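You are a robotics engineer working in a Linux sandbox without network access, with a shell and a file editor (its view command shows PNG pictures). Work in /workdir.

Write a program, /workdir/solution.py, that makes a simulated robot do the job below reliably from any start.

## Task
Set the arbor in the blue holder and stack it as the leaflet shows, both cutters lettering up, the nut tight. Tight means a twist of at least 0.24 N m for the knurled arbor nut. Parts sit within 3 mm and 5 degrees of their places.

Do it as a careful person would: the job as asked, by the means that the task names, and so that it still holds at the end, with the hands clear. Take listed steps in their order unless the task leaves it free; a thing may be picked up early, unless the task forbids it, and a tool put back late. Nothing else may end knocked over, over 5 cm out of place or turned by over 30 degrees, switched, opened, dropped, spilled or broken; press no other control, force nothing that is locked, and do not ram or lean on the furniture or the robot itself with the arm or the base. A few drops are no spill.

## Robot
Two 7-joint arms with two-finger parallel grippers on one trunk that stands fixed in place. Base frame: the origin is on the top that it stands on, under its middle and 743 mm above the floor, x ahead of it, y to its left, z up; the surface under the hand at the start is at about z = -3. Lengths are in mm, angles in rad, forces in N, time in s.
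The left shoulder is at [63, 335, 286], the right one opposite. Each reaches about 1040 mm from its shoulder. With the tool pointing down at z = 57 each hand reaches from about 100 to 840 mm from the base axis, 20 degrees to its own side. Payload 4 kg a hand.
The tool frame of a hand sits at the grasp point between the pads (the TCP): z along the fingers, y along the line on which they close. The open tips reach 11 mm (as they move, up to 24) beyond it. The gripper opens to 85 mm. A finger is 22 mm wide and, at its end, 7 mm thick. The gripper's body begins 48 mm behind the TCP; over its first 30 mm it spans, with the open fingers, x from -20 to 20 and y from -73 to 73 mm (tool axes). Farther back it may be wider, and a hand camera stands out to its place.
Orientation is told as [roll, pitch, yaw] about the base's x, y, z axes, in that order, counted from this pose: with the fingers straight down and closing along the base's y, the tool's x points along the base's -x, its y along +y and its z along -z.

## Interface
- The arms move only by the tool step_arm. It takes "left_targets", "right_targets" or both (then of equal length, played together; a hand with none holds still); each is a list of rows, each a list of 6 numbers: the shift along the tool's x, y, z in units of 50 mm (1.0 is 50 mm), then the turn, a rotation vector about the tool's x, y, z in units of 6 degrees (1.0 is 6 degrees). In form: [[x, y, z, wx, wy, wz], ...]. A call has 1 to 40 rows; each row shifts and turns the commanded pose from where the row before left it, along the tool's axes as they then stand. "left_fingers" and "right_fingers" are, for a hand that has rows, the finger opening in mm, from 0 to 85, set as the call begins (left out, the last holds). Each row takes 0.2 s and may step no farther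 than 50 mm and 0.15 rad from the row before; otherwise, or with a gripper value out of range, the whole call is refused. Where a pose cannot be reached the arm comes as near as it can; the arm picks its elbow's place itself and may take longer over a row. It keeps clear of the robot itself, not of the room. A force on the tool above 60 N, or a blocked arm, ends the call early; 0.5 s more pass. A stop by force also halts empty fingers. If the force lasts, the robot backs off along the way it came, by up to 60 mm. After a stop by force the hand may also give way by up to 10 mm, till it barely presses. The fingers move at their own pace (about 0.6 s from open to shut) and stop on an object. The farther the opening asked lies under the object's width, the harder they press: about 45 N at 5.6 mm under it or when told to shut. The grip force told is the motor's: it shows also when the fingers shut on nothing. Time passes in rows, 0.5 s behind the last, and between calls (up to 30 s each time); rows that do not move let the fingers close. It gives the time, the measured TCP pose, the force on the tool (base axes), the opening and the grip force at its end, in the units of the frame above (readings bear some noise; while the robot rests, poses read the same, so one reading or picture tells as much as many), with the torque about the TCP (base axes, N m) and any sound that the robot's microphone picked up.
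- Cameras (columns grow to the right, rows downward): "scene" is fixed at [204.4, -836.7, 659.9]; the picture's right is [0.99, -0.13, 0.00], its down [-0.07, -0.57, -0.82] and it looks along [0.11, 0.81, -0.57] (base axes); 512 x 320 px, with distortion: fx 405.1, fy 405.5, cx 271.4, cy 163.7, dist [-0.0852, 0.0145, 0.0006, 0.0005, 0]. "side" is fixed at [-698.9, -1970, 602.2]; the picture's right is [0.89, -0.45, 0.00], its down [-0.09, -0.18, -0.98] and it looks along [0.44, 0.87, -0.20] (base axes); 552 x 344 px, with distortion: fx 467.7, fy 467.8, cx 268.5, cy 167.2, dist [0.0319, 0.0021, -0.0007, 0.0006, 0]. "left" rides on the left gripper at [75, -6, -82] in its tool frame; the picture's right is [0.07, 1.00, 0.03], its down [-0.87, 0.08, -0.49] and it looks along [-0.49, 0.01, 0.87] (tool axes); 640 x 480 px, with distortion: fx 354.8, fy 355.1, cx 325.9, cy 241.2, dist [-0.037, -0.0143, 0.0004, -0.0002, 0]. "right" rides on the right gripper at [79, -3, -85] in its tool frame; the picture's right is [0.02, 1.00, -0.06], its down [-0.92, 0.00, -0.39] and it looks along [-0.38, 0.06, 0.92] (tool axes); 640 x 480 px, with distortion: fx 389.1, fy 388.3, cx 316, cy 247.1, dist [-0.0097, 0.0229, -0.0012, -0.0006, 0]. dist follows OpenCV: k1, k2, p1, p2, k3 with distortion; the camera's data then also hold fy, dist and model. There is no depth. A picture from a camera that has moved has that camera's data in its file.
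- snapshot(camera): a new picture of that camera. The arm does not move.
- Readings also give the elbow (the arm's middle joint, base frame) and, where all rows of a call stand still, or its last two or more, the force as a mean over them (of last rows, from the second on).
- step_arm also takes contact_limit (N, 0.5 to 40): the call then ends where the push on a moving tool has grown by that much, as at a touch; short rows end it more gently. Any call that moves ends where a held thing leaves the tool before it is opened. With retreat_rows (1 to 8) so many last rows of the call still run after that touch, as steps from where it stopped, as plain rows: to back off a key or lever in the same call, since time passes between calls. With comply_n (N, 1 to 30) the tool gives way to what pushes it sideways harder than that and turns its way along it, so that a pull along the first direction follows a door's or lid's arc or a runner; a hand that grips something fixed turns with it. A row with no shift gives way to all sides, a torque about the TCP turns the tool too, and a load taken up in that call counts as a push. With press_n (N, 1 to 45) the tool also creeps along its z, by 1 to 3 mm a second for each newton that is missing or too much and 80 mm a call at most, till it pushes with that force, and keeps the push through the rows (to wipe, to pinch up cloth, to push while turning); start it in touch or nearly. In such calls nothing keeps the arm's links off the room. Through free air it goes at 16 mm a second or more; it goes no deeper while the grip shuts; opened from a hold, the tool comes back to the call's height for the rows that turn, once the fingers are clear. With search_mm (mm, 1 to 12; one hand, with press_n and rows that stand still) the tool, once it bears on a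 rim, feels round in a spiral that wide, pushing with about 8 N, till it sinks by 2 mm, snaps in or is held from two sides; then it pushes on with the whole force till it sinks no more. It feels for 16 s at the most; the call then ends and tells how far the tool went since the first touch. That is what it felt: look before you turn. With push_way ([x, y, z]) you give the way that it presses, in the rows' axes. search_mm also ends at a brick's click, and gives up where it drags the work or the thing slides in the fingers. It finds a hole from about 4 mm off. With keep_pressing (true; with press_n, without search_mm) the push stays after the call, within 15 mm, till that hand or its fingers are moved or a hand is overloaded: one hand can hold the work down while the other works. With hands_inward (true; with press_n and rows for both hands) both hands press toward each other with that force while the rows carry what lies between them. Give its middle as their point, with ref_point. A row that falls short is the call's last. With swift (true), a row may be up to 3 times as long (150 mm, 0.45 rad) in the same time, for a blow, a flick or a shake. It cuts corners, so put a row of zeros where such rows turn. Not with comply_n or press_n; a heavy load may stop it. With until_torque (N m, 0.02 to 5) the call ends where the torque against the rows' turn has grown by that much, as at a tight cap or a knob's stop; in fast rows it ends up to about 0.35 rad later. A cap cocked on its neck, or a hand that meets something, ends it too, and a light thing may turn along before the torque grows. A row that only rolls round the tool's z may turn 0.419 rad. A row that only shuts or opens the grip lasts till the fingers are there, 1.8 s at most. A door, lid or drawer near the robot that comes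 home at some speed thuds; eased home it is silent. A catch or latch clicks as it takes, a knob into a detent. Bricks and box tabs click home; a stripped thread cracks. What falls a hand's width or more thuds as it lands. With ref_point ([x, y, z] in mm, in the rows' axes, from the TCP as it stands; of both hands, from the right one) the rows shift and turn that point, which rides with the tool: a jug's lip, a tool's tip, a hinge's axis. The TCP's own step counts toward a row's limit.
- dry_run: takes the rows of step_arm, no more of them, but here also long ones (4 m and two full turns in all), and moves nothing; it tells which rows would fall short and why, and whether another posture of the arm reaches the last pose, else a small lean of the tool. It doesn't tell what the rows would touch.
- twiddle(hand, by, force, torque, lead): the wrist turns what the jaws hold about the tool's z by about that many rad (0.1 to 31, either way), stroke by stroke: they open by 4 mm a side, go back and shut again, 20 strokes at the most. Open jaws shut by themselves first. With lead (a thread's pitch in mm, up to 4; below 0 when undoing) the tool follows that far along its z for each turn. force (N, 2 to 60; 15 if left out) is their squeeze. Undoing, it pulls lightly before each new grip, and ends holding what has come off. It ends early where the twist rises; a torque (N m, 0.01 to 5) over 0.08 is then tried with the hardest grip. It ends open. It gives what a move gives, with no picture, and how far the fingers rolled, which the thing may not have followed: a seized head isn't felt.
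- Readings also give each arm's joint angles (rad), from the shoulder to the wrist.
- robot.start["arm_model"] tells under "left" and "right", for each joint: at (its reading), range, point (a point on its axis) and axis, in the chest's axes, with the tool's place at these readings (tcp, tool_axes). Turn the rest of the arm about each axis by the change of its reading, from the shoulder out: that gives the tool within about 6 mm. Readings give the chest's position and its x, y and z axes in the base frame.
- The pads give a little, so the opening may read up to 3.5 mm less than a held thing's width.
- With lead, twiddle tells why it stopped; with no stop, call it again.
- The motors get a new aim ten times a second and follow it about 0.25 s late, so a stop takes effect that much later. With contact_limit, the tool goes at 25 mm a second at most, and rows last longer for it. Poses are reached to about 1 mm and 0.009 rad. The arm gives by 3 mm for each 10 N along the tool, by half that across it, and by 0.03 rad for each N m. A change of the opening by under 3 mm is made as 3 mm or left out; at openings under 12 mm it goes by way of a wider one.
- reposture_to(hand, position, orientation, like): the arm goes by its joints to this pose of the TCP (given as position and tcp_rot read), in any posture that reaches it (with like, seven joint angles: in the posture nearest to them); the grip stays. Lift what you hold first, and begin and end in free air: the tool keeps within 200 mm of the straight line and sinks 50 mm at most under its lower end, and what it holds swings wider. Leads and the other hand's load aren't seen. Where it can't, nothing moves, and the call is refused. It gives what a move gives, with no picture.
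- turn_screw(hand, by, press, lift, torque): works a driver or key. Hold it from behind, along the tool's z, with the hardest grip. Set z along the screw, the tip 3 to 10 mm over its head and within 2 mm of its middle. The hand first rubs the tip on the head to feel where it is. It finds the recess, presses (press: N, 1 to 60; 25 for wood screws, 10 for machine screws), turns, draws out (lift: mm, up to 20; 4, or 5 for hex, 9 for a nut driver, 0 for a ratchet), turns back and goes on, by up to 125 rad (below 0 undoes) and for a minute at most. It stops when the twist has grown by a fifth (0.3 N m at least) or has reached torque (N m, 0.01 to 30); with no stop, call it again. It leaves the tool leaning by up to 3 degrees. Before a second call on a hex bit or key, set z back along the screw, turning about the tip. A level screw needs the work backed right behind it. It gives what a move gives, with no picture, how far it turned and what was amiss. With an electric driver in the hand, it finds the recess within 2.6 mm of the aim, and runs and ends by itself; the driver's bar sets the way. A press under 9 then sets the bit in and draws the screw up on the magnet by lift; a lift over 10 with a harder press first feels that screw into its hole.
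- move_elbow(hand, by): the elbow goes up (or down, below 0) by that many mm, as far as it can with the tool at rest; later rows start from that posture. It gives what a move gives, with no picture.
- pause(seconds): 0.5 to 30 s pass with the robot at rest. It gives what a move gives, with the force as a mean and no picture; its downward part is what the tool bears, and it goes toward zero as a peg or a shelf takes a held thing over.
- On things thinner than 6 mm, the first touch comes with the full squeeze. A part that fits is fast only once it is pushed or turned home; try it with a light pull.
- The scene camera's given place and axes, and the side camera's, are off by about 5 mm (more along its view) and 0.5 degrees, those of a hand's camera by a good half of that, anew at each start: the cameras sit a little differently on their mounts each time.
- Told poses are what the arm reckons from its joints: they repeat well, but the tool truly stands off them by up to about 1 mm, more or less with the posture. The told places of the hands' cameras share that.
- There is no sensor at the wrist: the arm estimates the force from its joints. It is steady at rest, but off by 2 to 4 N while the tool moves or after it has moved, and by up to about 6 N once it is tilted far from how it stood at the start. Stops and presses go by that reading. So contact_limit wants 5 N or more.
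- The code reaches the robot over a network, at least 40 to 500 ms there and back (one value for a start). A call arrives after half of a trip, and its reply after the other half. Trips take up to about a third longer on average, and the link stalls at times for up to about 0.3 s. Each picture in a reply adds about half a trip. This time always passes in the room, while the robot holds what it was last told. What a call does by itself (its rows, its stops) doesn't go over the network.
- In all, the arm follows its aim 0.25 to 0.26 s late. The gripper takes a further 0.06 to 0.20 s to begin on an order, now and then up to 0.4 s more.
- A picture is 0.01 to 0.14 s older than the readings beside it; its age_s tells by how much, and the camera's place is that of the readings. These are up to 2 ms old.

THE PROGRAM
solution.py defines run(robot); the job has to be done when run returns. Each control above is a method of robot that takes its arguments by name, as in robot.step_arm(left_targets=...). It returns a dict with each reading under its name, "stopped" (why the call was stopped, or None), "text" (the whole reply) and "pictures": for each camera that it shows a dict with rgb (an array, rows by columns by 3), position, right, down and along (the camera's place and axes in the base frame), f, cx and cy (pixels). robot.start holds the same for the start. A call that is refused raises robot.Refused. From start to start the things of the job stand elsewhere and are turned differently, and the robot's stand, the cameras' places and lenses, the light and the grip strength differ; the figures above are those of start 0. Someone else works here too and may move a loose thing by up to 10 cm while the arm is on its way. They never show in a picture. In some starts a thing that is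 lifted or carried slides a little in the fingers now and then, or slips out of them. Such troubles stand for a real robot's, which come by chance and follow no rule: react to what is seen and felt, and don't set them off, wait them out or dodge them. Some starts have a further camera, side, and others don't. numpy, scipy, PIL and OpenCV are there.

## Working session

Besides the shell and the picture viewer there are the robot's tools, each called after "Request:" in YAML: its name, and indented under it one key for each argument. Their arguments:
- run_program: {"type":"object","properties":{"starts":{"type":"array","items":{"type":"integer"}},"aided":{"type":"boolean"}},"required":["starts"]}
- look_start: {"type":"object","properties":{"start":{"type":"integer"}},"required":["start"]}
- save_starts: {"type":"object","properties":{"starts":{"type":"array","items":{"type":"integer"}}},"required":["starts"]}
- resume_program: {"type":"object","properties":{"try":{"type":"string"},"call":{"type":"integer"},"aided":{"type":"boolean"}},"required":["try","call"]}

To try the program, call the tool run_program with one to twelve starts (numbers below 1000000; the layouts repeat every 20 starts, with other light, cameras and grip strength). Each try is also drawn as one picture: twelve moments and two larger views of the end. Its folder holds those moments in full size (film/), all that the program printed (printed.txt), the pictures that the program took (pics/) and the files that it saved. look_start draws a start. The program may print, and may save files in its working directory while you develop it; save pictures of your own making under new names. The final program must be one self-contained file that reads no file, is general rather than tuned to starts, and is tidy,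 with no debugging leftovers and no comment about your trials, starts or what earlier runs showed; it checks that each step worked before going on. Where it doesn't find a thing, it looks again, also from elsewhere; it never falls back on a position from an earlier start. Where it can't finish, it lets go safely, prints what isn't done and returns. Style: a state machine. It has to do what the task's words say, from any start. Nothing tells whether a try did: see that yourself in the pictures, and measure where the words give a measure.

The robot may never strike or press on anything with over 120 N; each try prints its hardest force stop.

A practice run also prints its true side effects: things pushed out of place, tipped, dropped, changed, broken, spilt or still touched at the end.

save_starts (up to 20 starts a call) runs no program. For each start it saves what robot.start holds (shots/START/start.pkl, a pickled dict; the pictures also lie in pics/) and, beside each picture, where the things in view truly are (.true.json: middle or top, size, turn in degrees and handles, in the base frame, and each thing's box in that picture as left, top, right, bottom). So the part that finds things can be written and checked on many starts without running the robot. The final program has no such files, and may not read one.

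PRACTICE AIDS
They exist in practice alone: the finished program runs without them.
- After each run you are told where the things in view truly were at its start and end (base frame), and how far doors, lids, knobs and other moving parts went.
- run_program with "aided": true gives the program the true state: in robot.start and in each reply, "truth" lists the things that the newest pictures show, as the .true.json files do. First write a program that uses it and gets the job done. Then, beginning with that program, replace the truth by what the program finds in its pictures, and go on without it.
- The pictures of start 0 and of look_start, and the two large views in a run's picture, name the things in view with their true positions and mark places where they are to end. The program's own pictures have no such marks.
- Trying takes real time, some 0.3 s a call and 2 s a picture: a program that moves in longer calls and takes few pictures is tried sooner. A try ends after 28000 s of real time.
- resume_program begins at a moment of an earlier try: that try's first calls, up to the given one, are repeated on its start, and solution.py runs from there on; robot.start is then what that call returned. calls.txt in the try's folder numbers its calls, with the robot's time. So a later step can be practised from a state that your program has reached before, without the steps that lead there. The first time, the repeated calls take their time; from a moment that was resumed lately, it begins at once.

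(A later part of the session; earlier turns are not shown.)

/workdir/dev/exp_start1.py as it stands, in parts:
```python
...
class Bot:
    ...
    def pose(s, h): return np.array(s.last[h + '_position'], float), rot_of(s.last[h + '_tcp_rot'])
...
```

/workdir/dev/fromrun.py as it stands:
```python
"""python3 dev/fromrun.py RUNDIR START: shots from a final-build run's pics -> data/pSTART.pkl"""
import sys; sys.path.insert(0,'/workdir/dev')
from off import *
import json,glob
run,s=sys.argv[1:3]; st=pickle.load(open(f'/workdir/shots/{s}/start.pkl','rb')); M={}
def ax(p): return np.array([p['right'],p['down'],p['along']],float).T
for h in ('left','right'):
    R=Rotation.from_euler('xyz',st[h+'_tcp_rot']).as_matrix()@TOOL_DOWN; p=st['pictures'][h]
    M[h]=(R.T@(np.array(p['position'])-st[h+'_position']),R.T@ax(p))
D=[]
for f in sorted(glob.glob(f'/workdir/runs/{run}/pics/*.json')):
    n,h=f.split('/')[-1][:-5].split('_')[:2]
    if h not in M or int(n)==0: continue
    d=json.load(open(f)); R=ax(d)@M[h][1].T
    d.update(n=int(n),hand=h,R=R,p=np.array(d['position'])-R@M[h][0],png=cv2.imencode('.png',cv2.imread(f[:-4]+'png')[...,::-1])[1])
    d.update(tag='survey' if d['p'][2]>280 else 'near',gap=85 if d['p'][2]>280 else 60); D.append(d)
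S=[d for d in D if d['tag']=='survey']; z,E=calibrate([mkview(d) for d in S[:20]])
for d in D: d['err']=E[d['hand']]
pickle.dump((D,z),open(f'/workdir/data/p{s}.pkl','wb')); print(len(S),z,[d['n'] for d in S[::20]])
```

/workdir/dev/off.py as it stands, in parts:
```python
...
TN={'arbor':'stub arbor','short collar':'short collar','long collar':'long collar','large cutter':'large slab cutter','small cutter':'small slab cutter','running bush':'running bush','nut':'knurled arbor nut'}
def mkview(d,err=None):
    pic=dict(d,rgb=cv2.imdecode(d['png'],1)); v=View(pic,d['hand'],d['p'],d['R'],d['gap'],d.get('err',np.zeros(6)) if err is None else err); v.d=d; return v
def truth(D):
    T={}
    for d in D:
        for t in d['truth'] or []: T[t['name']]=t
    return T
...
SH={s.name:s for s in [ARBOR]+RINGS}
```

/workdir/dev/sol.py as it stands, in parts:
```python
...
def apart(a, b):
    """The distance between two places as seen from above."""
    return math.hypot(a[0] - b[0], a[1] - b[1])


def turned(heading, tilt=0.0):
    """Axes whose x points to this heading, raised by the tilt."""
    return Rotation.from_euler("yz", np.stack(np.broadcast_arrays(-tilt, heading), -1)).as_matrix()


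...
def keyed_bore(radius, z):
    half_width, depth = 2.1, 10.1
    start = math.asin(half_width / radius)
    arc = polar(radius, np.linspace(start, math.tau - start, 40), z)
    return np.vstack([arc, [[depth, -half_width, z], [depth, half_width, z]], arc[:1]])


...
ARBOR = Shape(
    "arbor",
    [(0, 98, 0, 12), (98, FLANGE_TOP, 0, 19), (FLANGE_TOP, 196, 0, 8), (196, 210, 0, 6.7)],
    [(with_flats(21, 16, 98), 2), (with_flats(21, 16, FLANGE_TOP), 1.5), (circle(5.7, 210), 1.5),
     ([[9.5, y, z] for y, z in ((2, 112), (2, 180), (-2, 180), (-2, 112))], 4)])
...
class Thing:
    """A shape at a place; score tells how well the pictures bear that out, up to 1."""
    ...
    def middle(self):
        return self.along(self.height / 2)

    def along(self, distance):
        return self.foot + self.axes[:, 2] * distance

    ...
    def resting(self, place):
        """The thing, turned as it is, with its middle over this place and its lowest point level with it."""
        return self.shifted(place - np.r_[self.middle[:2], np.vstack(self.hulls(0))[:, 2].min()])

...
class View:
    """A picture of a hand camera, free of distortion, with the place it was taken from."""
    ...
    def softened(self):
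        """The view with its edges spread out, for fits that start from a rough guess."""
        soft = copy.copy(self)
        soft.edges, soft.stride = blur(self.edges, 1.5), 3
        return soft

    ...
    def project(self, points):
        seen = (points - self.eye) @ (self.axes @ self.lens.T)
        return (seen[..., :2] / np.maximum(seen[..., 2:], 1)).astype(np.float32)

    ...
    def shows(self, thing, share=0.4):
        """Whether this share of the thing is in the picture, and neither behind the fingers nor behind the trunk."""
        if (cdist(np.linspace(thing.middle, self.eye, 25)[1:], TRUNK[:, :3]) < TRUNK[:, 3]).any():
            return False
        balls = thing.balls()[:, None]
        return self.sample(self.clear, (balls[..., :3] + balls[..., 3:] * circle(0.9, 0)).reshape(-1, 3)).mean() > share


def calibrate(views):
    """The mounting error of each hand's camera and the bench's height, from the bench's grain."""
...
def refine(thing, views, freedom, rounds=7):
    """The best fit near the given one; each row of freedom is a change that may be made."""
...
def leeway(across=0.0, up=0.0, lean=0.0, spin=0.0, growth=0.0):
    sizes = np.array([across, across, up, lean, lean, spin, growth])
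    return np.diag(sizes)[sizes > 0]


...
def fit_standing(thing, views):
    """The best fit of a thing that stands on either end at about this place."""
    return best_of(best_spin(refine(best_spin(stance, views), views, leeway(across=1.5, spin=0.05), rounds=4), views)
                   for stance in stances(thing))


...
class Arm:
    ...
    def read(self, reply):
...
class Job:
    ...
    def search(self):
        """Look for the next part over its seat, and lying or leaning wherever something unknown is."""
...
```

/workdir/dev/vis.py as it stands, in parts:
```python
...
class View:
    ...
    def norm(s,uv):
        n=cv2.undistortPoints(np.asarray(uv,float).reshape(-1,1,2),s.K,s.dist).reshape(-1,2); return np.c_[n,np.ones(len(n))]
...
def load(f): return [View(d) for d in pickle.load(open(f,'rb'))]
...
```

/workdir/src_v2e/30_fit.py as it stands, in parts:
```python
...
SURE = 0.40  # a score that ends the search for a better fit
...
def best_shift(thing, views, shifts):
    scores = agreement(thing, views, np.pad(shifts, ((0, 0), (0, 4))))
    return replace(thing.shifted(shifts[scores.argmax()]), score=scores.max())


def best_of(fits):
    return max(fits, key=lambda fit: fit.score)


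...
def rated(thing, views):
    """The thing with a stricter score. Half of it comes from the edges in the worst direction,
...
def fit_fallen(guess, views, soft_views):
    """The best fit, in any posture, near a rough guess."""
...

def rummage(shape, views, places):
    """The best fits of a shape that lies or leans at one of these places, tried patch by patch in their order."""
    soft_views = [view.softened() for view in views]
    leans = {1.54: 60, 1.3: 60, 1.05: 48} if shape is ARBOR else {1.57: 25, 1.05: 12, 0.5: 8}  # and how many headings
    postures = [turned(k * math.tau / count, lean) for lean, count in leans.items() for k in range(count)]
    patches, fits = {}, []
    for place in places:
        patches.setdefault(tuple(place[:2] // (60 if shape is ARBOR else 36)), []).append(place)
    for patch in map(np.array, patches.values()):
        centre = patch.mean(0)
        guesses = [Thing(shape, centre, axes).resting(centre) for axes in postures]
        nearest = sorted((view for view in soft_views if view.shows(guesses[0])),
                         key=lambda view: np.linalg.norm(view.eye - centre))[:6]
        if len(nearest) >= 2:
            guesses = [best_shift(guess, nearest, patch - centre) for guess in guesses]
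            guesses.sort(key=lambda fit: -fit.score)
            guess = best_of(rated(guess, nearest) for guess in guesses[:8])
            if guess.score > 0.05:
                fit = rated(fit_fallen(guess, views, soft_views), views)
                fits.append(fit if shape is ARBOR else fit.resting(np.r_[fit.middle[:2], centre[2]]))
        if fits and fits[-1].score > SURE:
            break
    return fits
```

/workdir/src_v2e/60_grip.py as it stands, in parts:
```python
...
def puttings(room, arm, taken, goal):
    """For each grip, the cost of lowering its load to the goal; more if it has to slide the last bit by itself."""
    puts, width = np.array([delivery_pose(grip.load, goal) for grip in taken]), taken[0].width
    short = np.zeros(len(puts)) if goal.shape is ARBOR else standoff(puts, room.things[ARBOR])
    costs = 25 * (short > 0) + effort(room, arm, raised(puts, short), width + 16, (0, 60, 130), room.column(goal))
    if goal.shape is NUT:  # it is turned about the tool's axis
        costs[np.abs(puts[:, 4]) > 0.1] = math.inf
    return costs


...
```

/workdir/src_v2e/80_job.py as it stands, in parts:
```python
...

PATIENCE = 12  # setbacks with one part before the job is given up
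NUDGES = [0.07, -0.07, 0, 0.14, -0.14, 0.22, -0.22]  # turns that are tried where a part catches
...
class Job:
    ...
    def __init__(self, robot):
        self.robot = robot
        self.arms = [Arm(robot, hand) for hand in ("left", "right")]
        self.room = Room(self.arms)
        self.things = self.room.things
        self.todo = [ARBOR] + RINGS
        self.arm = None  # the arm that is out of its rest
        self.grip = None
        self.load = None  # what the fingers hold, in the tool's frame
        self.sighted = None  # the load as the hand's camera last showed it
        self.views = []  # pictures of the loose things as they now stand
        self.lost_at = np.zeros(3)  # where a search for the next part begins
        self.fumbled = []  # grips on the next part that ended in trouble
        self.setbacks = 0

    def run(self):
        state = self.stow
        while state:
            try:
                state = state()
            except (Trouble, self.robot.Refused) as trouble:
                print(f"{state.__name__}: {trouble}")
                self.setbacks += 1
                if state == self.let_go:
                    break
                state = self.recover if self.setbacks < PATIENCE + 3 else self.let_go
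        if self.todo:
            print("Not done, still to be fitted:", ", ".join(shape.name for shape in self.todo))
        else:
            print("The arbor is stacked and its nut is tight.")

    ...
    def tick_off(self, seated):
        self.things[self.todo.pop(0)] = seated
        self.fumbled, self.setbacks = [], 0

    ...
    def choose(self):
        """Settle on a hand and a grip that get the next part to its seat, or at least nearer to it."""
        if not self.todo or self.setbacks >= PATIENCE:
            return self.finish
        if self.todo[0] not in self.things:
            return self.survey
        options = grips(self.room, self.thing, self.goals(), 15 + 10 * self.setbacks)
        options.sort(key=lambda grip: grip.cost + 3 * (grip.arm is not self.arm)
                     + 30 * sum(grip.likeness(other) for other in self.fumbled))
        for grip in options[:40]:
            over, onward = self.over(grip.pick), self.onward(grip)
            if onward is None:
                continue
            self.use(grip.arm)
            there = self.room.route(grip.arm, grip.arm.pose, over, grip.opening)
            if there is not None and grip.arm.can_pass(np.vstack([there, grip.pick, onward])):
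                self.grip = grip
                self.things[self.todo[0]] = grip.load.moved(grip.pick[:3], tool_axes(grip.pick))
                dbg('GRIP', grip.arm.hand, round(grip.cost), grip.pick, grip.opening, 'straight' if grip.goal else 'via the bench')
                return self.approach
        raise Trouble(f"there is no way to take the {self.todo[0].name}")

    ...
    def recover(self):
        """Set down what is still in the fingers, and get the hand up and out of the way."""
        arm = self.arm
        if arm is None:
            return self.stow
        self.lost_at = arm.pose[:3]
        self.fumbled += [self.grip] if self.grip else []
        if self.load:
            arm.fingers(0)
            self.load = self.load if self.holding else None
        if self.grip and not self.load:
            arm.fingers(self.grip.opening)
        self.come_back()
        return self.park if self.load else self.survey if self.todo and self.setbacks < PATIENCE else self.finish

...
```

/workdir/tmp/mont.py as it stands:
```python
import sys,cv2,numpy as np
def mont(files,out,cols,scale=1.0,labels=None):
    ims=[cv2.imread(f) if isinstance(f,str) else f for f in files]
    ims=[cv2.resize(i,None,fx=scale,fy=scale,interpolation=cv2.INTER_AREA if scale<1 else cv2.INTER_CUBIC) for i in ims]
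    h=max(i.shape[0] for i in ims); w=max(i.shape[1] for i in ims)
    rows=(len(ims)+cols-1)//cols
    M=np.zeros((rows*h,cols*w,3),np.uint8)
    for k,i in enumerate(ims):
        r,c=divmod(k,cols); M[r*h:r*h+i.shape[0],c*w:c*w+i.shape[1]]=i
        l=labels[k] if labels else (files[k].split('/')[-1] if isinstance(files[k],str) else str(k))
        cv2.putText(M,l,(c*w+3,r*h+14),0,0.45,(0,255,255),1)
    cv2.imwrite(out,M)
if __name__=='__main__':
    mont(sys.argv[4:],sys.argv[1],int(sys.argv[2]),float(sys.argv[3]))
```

```bash
cd /workdir && python3 - <<'E'
def sub(f,a,b):
    s=open(f).read(); assert s.count(a)==1,(f,a,s.count(a)); open(f,'w').write(s.replace(a,b))
f='src/30_fit.py'; s=open(f).read(); i=s.index('def rummage')
open(f,'w').write(s[:i]+'''def rummage(shape, views, places):
    """The best fits of a shape that lies or leans at one of these places, tried patch by patch in their order."""
    soft_views = [view.softened() for view in views]
    leans = {1.54: 60, 1.3: 60, 1.05: 48} if shape is ARBOR else {1.57: 25, 1.05: 12, 0.5: 8}  # and how many headings
    patches, fits = {}, []
    for place in places:
        patches.setdefault(tuple(place[:2] // (60 if shape is ARBOR else 36)), []).append(place)
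    for patch in map(np.array, patches.values()):
        centre = patch.mean(0)
        for lean, count in leans.items():
            guesses = [Thing(shape, centre, turned(k * math.tau / count, lean)).resting(centre) for k in range(count)]
            nearest = sorted((view for view in soft_views if view.shows(guesses[0])),
                             key=lambda view: np.linalg.norm(view.eye - centre))[:6]
            if len(nearest) < 2:
                continue
            guesses = [best_shift(guess, nearest, patch - centre) for guess in guesses]
            guesses.sort(key=lambda fit: -fit.score)
            guess = best_of(rated(guess, nearest) for guess in guesses[:5])
            if guess.score > 0.05:
                fit = rated(fit_fallen(guess, views, soft_views), views)
                fits.append(fit if shape is ARBOR else fit.resting(np.r_[fit.middle[:2], centre[2]]))
        if fits and best_of(fits).score > SURE:
            break
    return fits
''')
f='src/80_job.py'
sub(f,'PATIENCE = 12  #','PATIENCE = 25  #')
sub(f,'''        self.setbacks = 0

    def run''','''        self.setbacks = 0
        self.detours = 0  # how often in a row the next part was set down on the bench

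    def run''')
sub(f,'self.fumbled, self.setbacks = [], 0','self.fumbled, self.setbacks, self.detours = [], 0, 0')
sub(f,'15 + 10 * self.setbacks','15 + 10 * self.detours')
sub(f,'''        self.setbacks += 1
        return self.choose if goal.standing''','''        self.setbacks += 1
        self.detours += 1
        return self.choose if goal.standing''')
sub(f,'''        self.lost_at = arm.pose[:3]
''','''        self.lost_at, self.detours = arm.pose[:3], 0
''')
sub('src/60_grip.py','25 * (short > 0)','35 * (short > 0)')
E
./build.sh; time python3 dev/t319.py; cat tmp/t12.py
```

```text
1636 solution.py
6 find None
    [445.28 -55.89  14.63] [0.76 0.65 0.03] 0.36 col 0.19
    [569.17   6.26  12.94] [ 0.46 -0.05 -0.89] 0.24 col 0.17
    [451.03 -51.52  12.36] [-0.52 -0.35  0.78] 0.24 col 0.31
7 find None
    [445.06 -55.76  14.57] [0.76 0.64 0.01] 0.36 col 0.18
    [451.49 -50.92  11.34] [-0.4  -0.28  0.87] 0.24 col 0.32
    [567.93   4.6   13.04] [ 0.47 -0.04 -0.88] 0.22 col 0.17
9 find None
    [445.39 -55.96  14.62] [0.76 0.65 0.02] 0.34 col 0.19
    [451.32 -51.6   13.09] [-0.68 -0.46  0.57] 0.26 col 0.3
    [450.06 -52.6    7.96] [-0.13  0.07  0.99] 0.24 col 0.3
10 find None
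    [267.3  -52.28  14.77] [ 1.    0.01 -0.02] 0.32 col 0.12
    [269.2  -52.16  14.74] [ 0.99 -0.01  0.12] 0.26 col 0.13
    [567.93   4.4   12.66] [ 0.44 -0.04 -0.9 ] 0.23 col 0.17
import sys; sys.path.insert(0,'dev')
from off import *
cv2.setNumThreads(1)
S,z=surveys('60');p=np.array([35,-50,z]);sh=RINGS[0]
for k in (1,2):
    V=[mkview(d) for d in S[k]]
    F=find([HOLDER]+RINGS[1:],V,z);C=Clutter(V,z,F.values())
    P=C.hiding_places(p);print(len(P),P[:2])
    fits=rummage(sh,V,P[:150]);print([(f.middle,round(f.score,2)) for f in fits])
    g=Thing(sh,p,turned(math.radians(63),QUARTER)).resting(p)
    soft=[v.softened() for v in V]
    f=best_of(fit_fallen(Thing(sh,p,turned(a,QUARTER)).resting(p),V,soft) for a in np.arange(0,3.1,.4));print(f.middle,f.axes[:,2],f.score,rated(f,V).score)
    vs=sorted([v for v in V if v.shows(f)],key=lambda v:np.linalg.norm(v.eye-p))
    print([(V.index(v),round(float(agreement(f,[v],np.zeros((1,7)))[0]),2)) for v in vs])
mont([overlay(f,v,160,20) for v in vs]+[cv2.resize(np.uint8(C.hiding*255),(160,160))[...,None].repeat(3,2)],'tmp/m1.png',7,1,['']*20)
real	5m30.276s
user	5m33.644s
sys	0m1.921s
```

```bash
cd /workdir && cat > dev/tyaw.py <<'E'
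import sys; sys.path.insert(0,'/workdir/dev')
from off import *
import glob,re
TR={s%20:truth(pickle.load(open(f'/workdir/data/s{s}.pkl','rb'))) for s in range(1,21)}
E={}; cases=[]
for f in sorted(glob.glob('/workdir/data/r[dejklm]*.log')):
    name=f.split('/')[-1][1:-4]; T=TR[int(name[1:])%20]; part=None
    for l in open(f):
        if l.startswith('STATE'): st=l.split()[1]; part=' '.join(l.split()[2:])
        if l.startswith('   shot'): shot=int(l.split()[1])
        if l.startswith('NEAR'): xy=[float(x) for x in re.findall(r'-?[\d.]+',l)[:2]]
        if l.startswith('SPUN') and st=='grasp' and part in TN and TN[part] in T and part!='nut':
            t=T[TN[part]]
            if apart(t['centre'],xy)<3:
                e=(int(l.split()[1])-t['yaw']+180)%360-180; E.setdefault(part,[]).append(e); cases.append((name,part,shot,xy,t['yaw'],e))
for p,e in E.items(): e=np.array(e); e=e[abs(e)<90]; print(p,len(e),e.mean().round(2),e.std().round(2),dict(zip(*[x.tolist() for x in np.unique(e,return_counts=True)])))
pickle.dump(cases,open('/workdir/data/yawcases.pkl','wb'))
E
python3 dev/tyaw.py
```

```text
arbor 45 -0.04 0.92 {-2.0: 2, -1.0: 8, 0.0: 28, 1.0: 6, 4.0: 1}
short collar 39 -0.18 1.38 {-3.0: 3, -2.0: 4, -1.0: 8, 0.0: 9, 1.0: 12, 2.0: 3}
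long collar 44 -1.14 1.74 {-5.0: 1, -4.0: 4, -3.0: 6, -2.0: 7, -1.0: 6, 0.0: 13, 1.0: 5, 2.0: 2}
small cutter 44 -0.23 0.47 {-1.0: 11, 0.0: 32, 1.0: 1}
large cutter 41 0.02 0.56 {-1.0: 6, 0.0: 28, 1.0: 7}
```

```bash
cd /workdir && cat > dev/tyaw2.py <<'E'
import sys; sys.path.insert(0,'/workdir/dev')
from off import *
from multiprocessing import Pool
import re
cv2.setNumThreads(1)
cases=[c for c in pickle.load(open('/workdir/data/yawcases.pkl','rb')) if 'collar' in c[1]]
def crop(v,t):
    u=v.project(t.middle[None])[0]; x0,y0=[int(max(0,a-90)) for a in u]; w=copy.copy(v); w.d=None
    for a in ('rgb','clear','edges'): setattr(w,a,getattr(v,a)[y0:y0+180,x0:x0+180].copy())
    w.lens=v.lens.copy(); w.lens[:2,2]-=[x0,y0]; return w.__dict__
def one(c):
    name,part,shot,xy,yaw,e=c; D=pickle.load(open(f'/workdir/data/r{name}.pkl','rb')); E={d['hand']:d['err'] for d in D}
    z=float(re.search(r'CAL (\S+)',open(f'/workdir/data/r{name}.log').read()).group(1))
    if min(np.abs(x).max() for x in E.values())==0: E=calibrate([mkview(d,np.zeros(6)) for d in D[:20]])[1]
    V=[mkview(d,E[d['hand']]) for d in [d for d in D[:shot] if d['tag'].startswith('survey')][-20:]+D[shot-1:shot+1]]
    t=fit_standing(Thing(SH[part],np.r_[xy,z],turned(math.radians(yaw))),V)
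    V=sorted((v for v in V if v.shows(t,0.8)),key=lambda v:np.linalg.norm(v.eye-t.middle))[:8]
    return c,t.foot,[crop(v,t) for v in V]
if __name__=='__main__':
    with Pool(2) as p: pickle.dump(p.map(one,cases),open('/workdir/data/yawset.pkl','wb'))
E
OMP_NUM_THREADS=1 python3 dev/tyaw2.py; cat > dev/tyaw3.py <<'E'
import sys; sys.path.insert(0,'/workdir/dev')
from off import *
def V_(d): v=View.__new__(View); v.__dict__=d; return v
SET=[(c,Thing(SH[c[1]],f,turned(math.radians(c[4]))),[V_(d) for d in V]) for c,f,V in pickle.load(open('/workdir/data/yawset.pkl','rb'))]
def face(t,v,n=150):
    s=refine(t,[v],leeway(across=0.8,growth=0.015),rounds=5); y,x=np.mgrid[15:-15:n*1j,-15:15:n*1j]
    P=s.along(s.height)+s.scale*np.stack([x,y,0*x],-1)@s.axes.T
    return cv2.remap(v.rgb,v.project(P),None,cv2.INTER_CUBIC).astype(np.float32)
if __name__=='__main__':
    def show(im,n):
        im=np.uint8(np.clip((np.maximum(im,0)/255)**.55*330,0,255))[...,::-1].copy()
        cv2.polylines(im,[np.int32((keyed_bore(8.2,0)[-4:,:2]*[1,-1]+15)/30*(n-1)*8)],False,(0,255,0),1,cv2.LINE_AA,3); return im
    top=[show(np.mean([face(t,V[k],300) for c,t,V in SET if c[1]==p],0),300) for p in ('short collar','long collar') for k in (0,1)]
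    bad=[x for x in SET if abs(x[0][5])>=4]; print([x[0] for x in bad])
    cv2.imwrite('/workdir/tmp/kw.png',np.vstack([np.hstack(top)]+[np.hstack(([show(face(t,v),150) for v in V]+[np.zeros((150,150,3),np.uint8)]*8)[:8]) for c,t,V in bad]))
E
python3 dev/tyaw3.py
```

```text
[('d57', 'long collar', 36, [285.59, 245.35], 21.0, -4.0), ('e103', 'long collar', 36, [122.69, -171.24], -152.0, -4.0), ('j39', 'long collar', 86, [403.91, 344.74], -62.0, -5.0), ('l23', 'long collar', 62, [122.4, -171.56], -152.0, -4.0), ('m304', 'long collar', 58, [97.36, -32.04], -142.0, -4.0)]
```

View /workdir/tmp/kw.png

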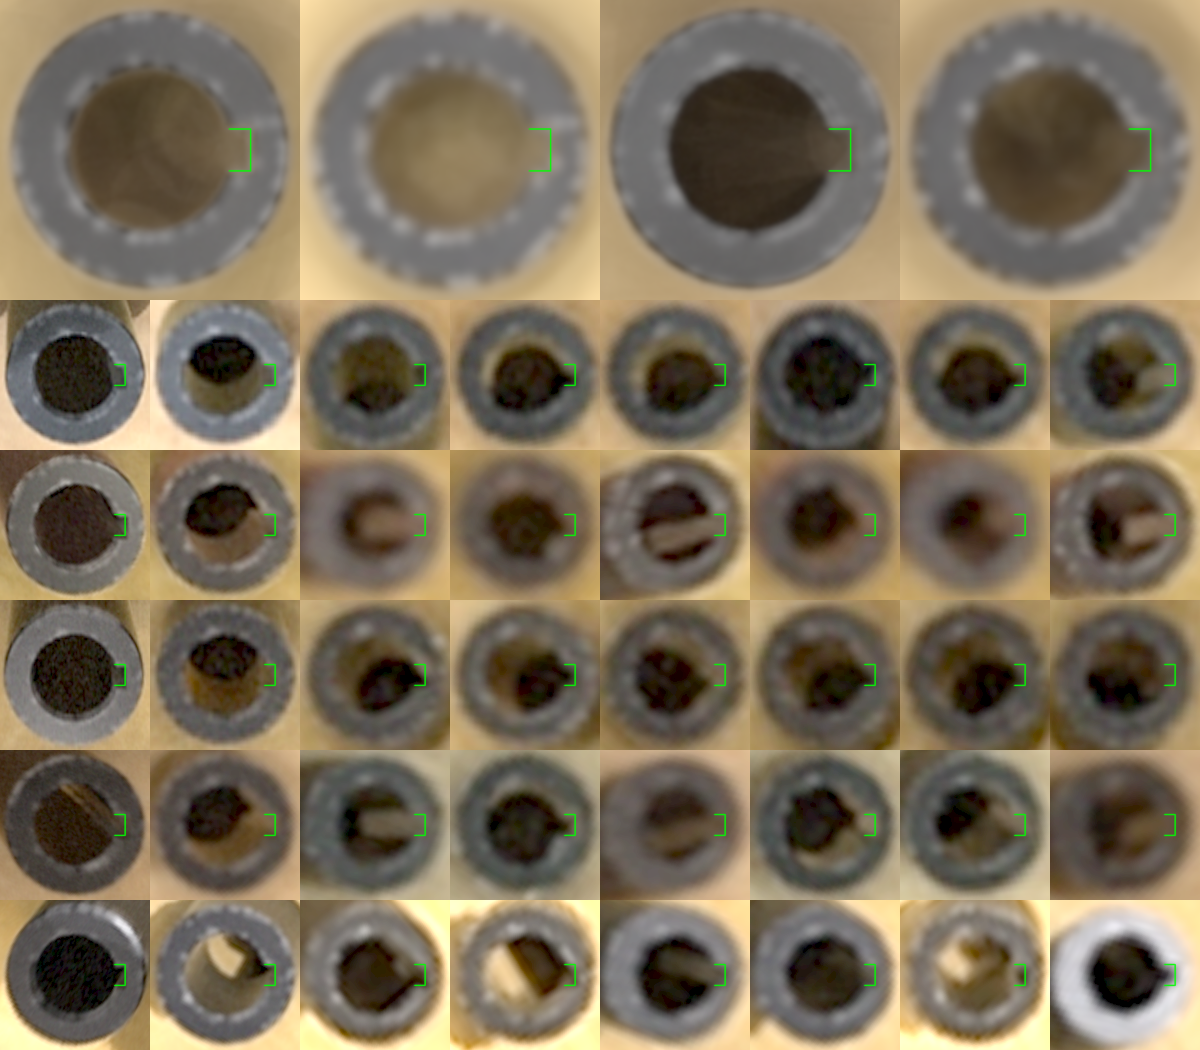

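```bash
cd /workdir && md5sum solution.py dev/final_v2e.py && wc -l solution.py && ls
```

```text
b17e5fb923f6e43237c2f0397718d5bb  solution.py
efbae3441400dab843b6f98d32f31b5f  dev/final_v2e.py
1636 solution.py
__pycache__
build.sh
data
dev
get.sh
lg.sh
pics
runs
shots
solution.py
src
src_v1
src_v2a
src_v2b
src_v2c
src_v2d
src_v2e
start0
tmp
```

```bash
cd /workdir && diff dev/final_v2e.py solution.py
```

```text
688d687
<     postures = [turned(k * math.tau / count, lean) for lean, count in leans.items() for k in range(count)]
694,697c693,698
<         guesses = [Thing(shape, centre, axes).resting(centre) for axes in postures]
<         nearest = sorted((view for view in soft_views if view.shows(guesses[0])),
<                          key=lambda view: np.linalg.norm(view.eye - centre))[:6]
<         if len(nearest) >= 2:
---
>         for lean, count in leans.items():
>             guesses = [Thing(shape, centre, turned(k * math.tau / count, lean)).resting(centre) for k in range(count)]
>             nearest = sorted((view for view in soft_views if view.shows(guesses[0])),
>                              key=lambda view: np.linalg.norm(view.eye - centre))[:6]
>             if len(nearest) < 2:
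>                 continue
700c701
<             guess = best_of(rated(guess, nearest) for guess in guesses[:8])
---
>             guess = best_of(rated(guess, nearest) for guess in guesses[:5])
704c705
<         if fits and fits[-1].score > SURE:
---
>         if fits and best_of(fits).score > SURE:
1189c1190
<     costs = 25 * (short > 0) + effort(room, arm, raised(puts, short), width + 16, (0, 60, 130), room.column(goal))
---
>     costs = 35 * (short > 0) + effort(room, arm, raised(puts, short), width + 16, (0, 60, 130), room.column(goal))
1243c1244
< PATIENCE = 12  # setbacks with one part before the job is given up
---
> PATIENCE = 25  # setbacks with one part before the job is given up
1272a1274
>         self.detours = 0  # how often in a row the next part was set down on the bench
1414c1416
<         self.fumbled, self.setbacks = [], 0
---
>         self.fumbled, self.setbacks, self.detours = [], 0, 0
1482c1484
<         options = grips(self.room, self.thing, self.goals(), 15 + 10 * self.setbacks)
---
>         options = grips(self.room, self.thing, self.goals(), 15 + 10 * self.detours)
1549a1552
>         self.detours += 1
1610c1613
<         self.lost_at = arm.pose[:3]
---
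>         self.lost_at, self.detours = arm.pose[:3], 0
```

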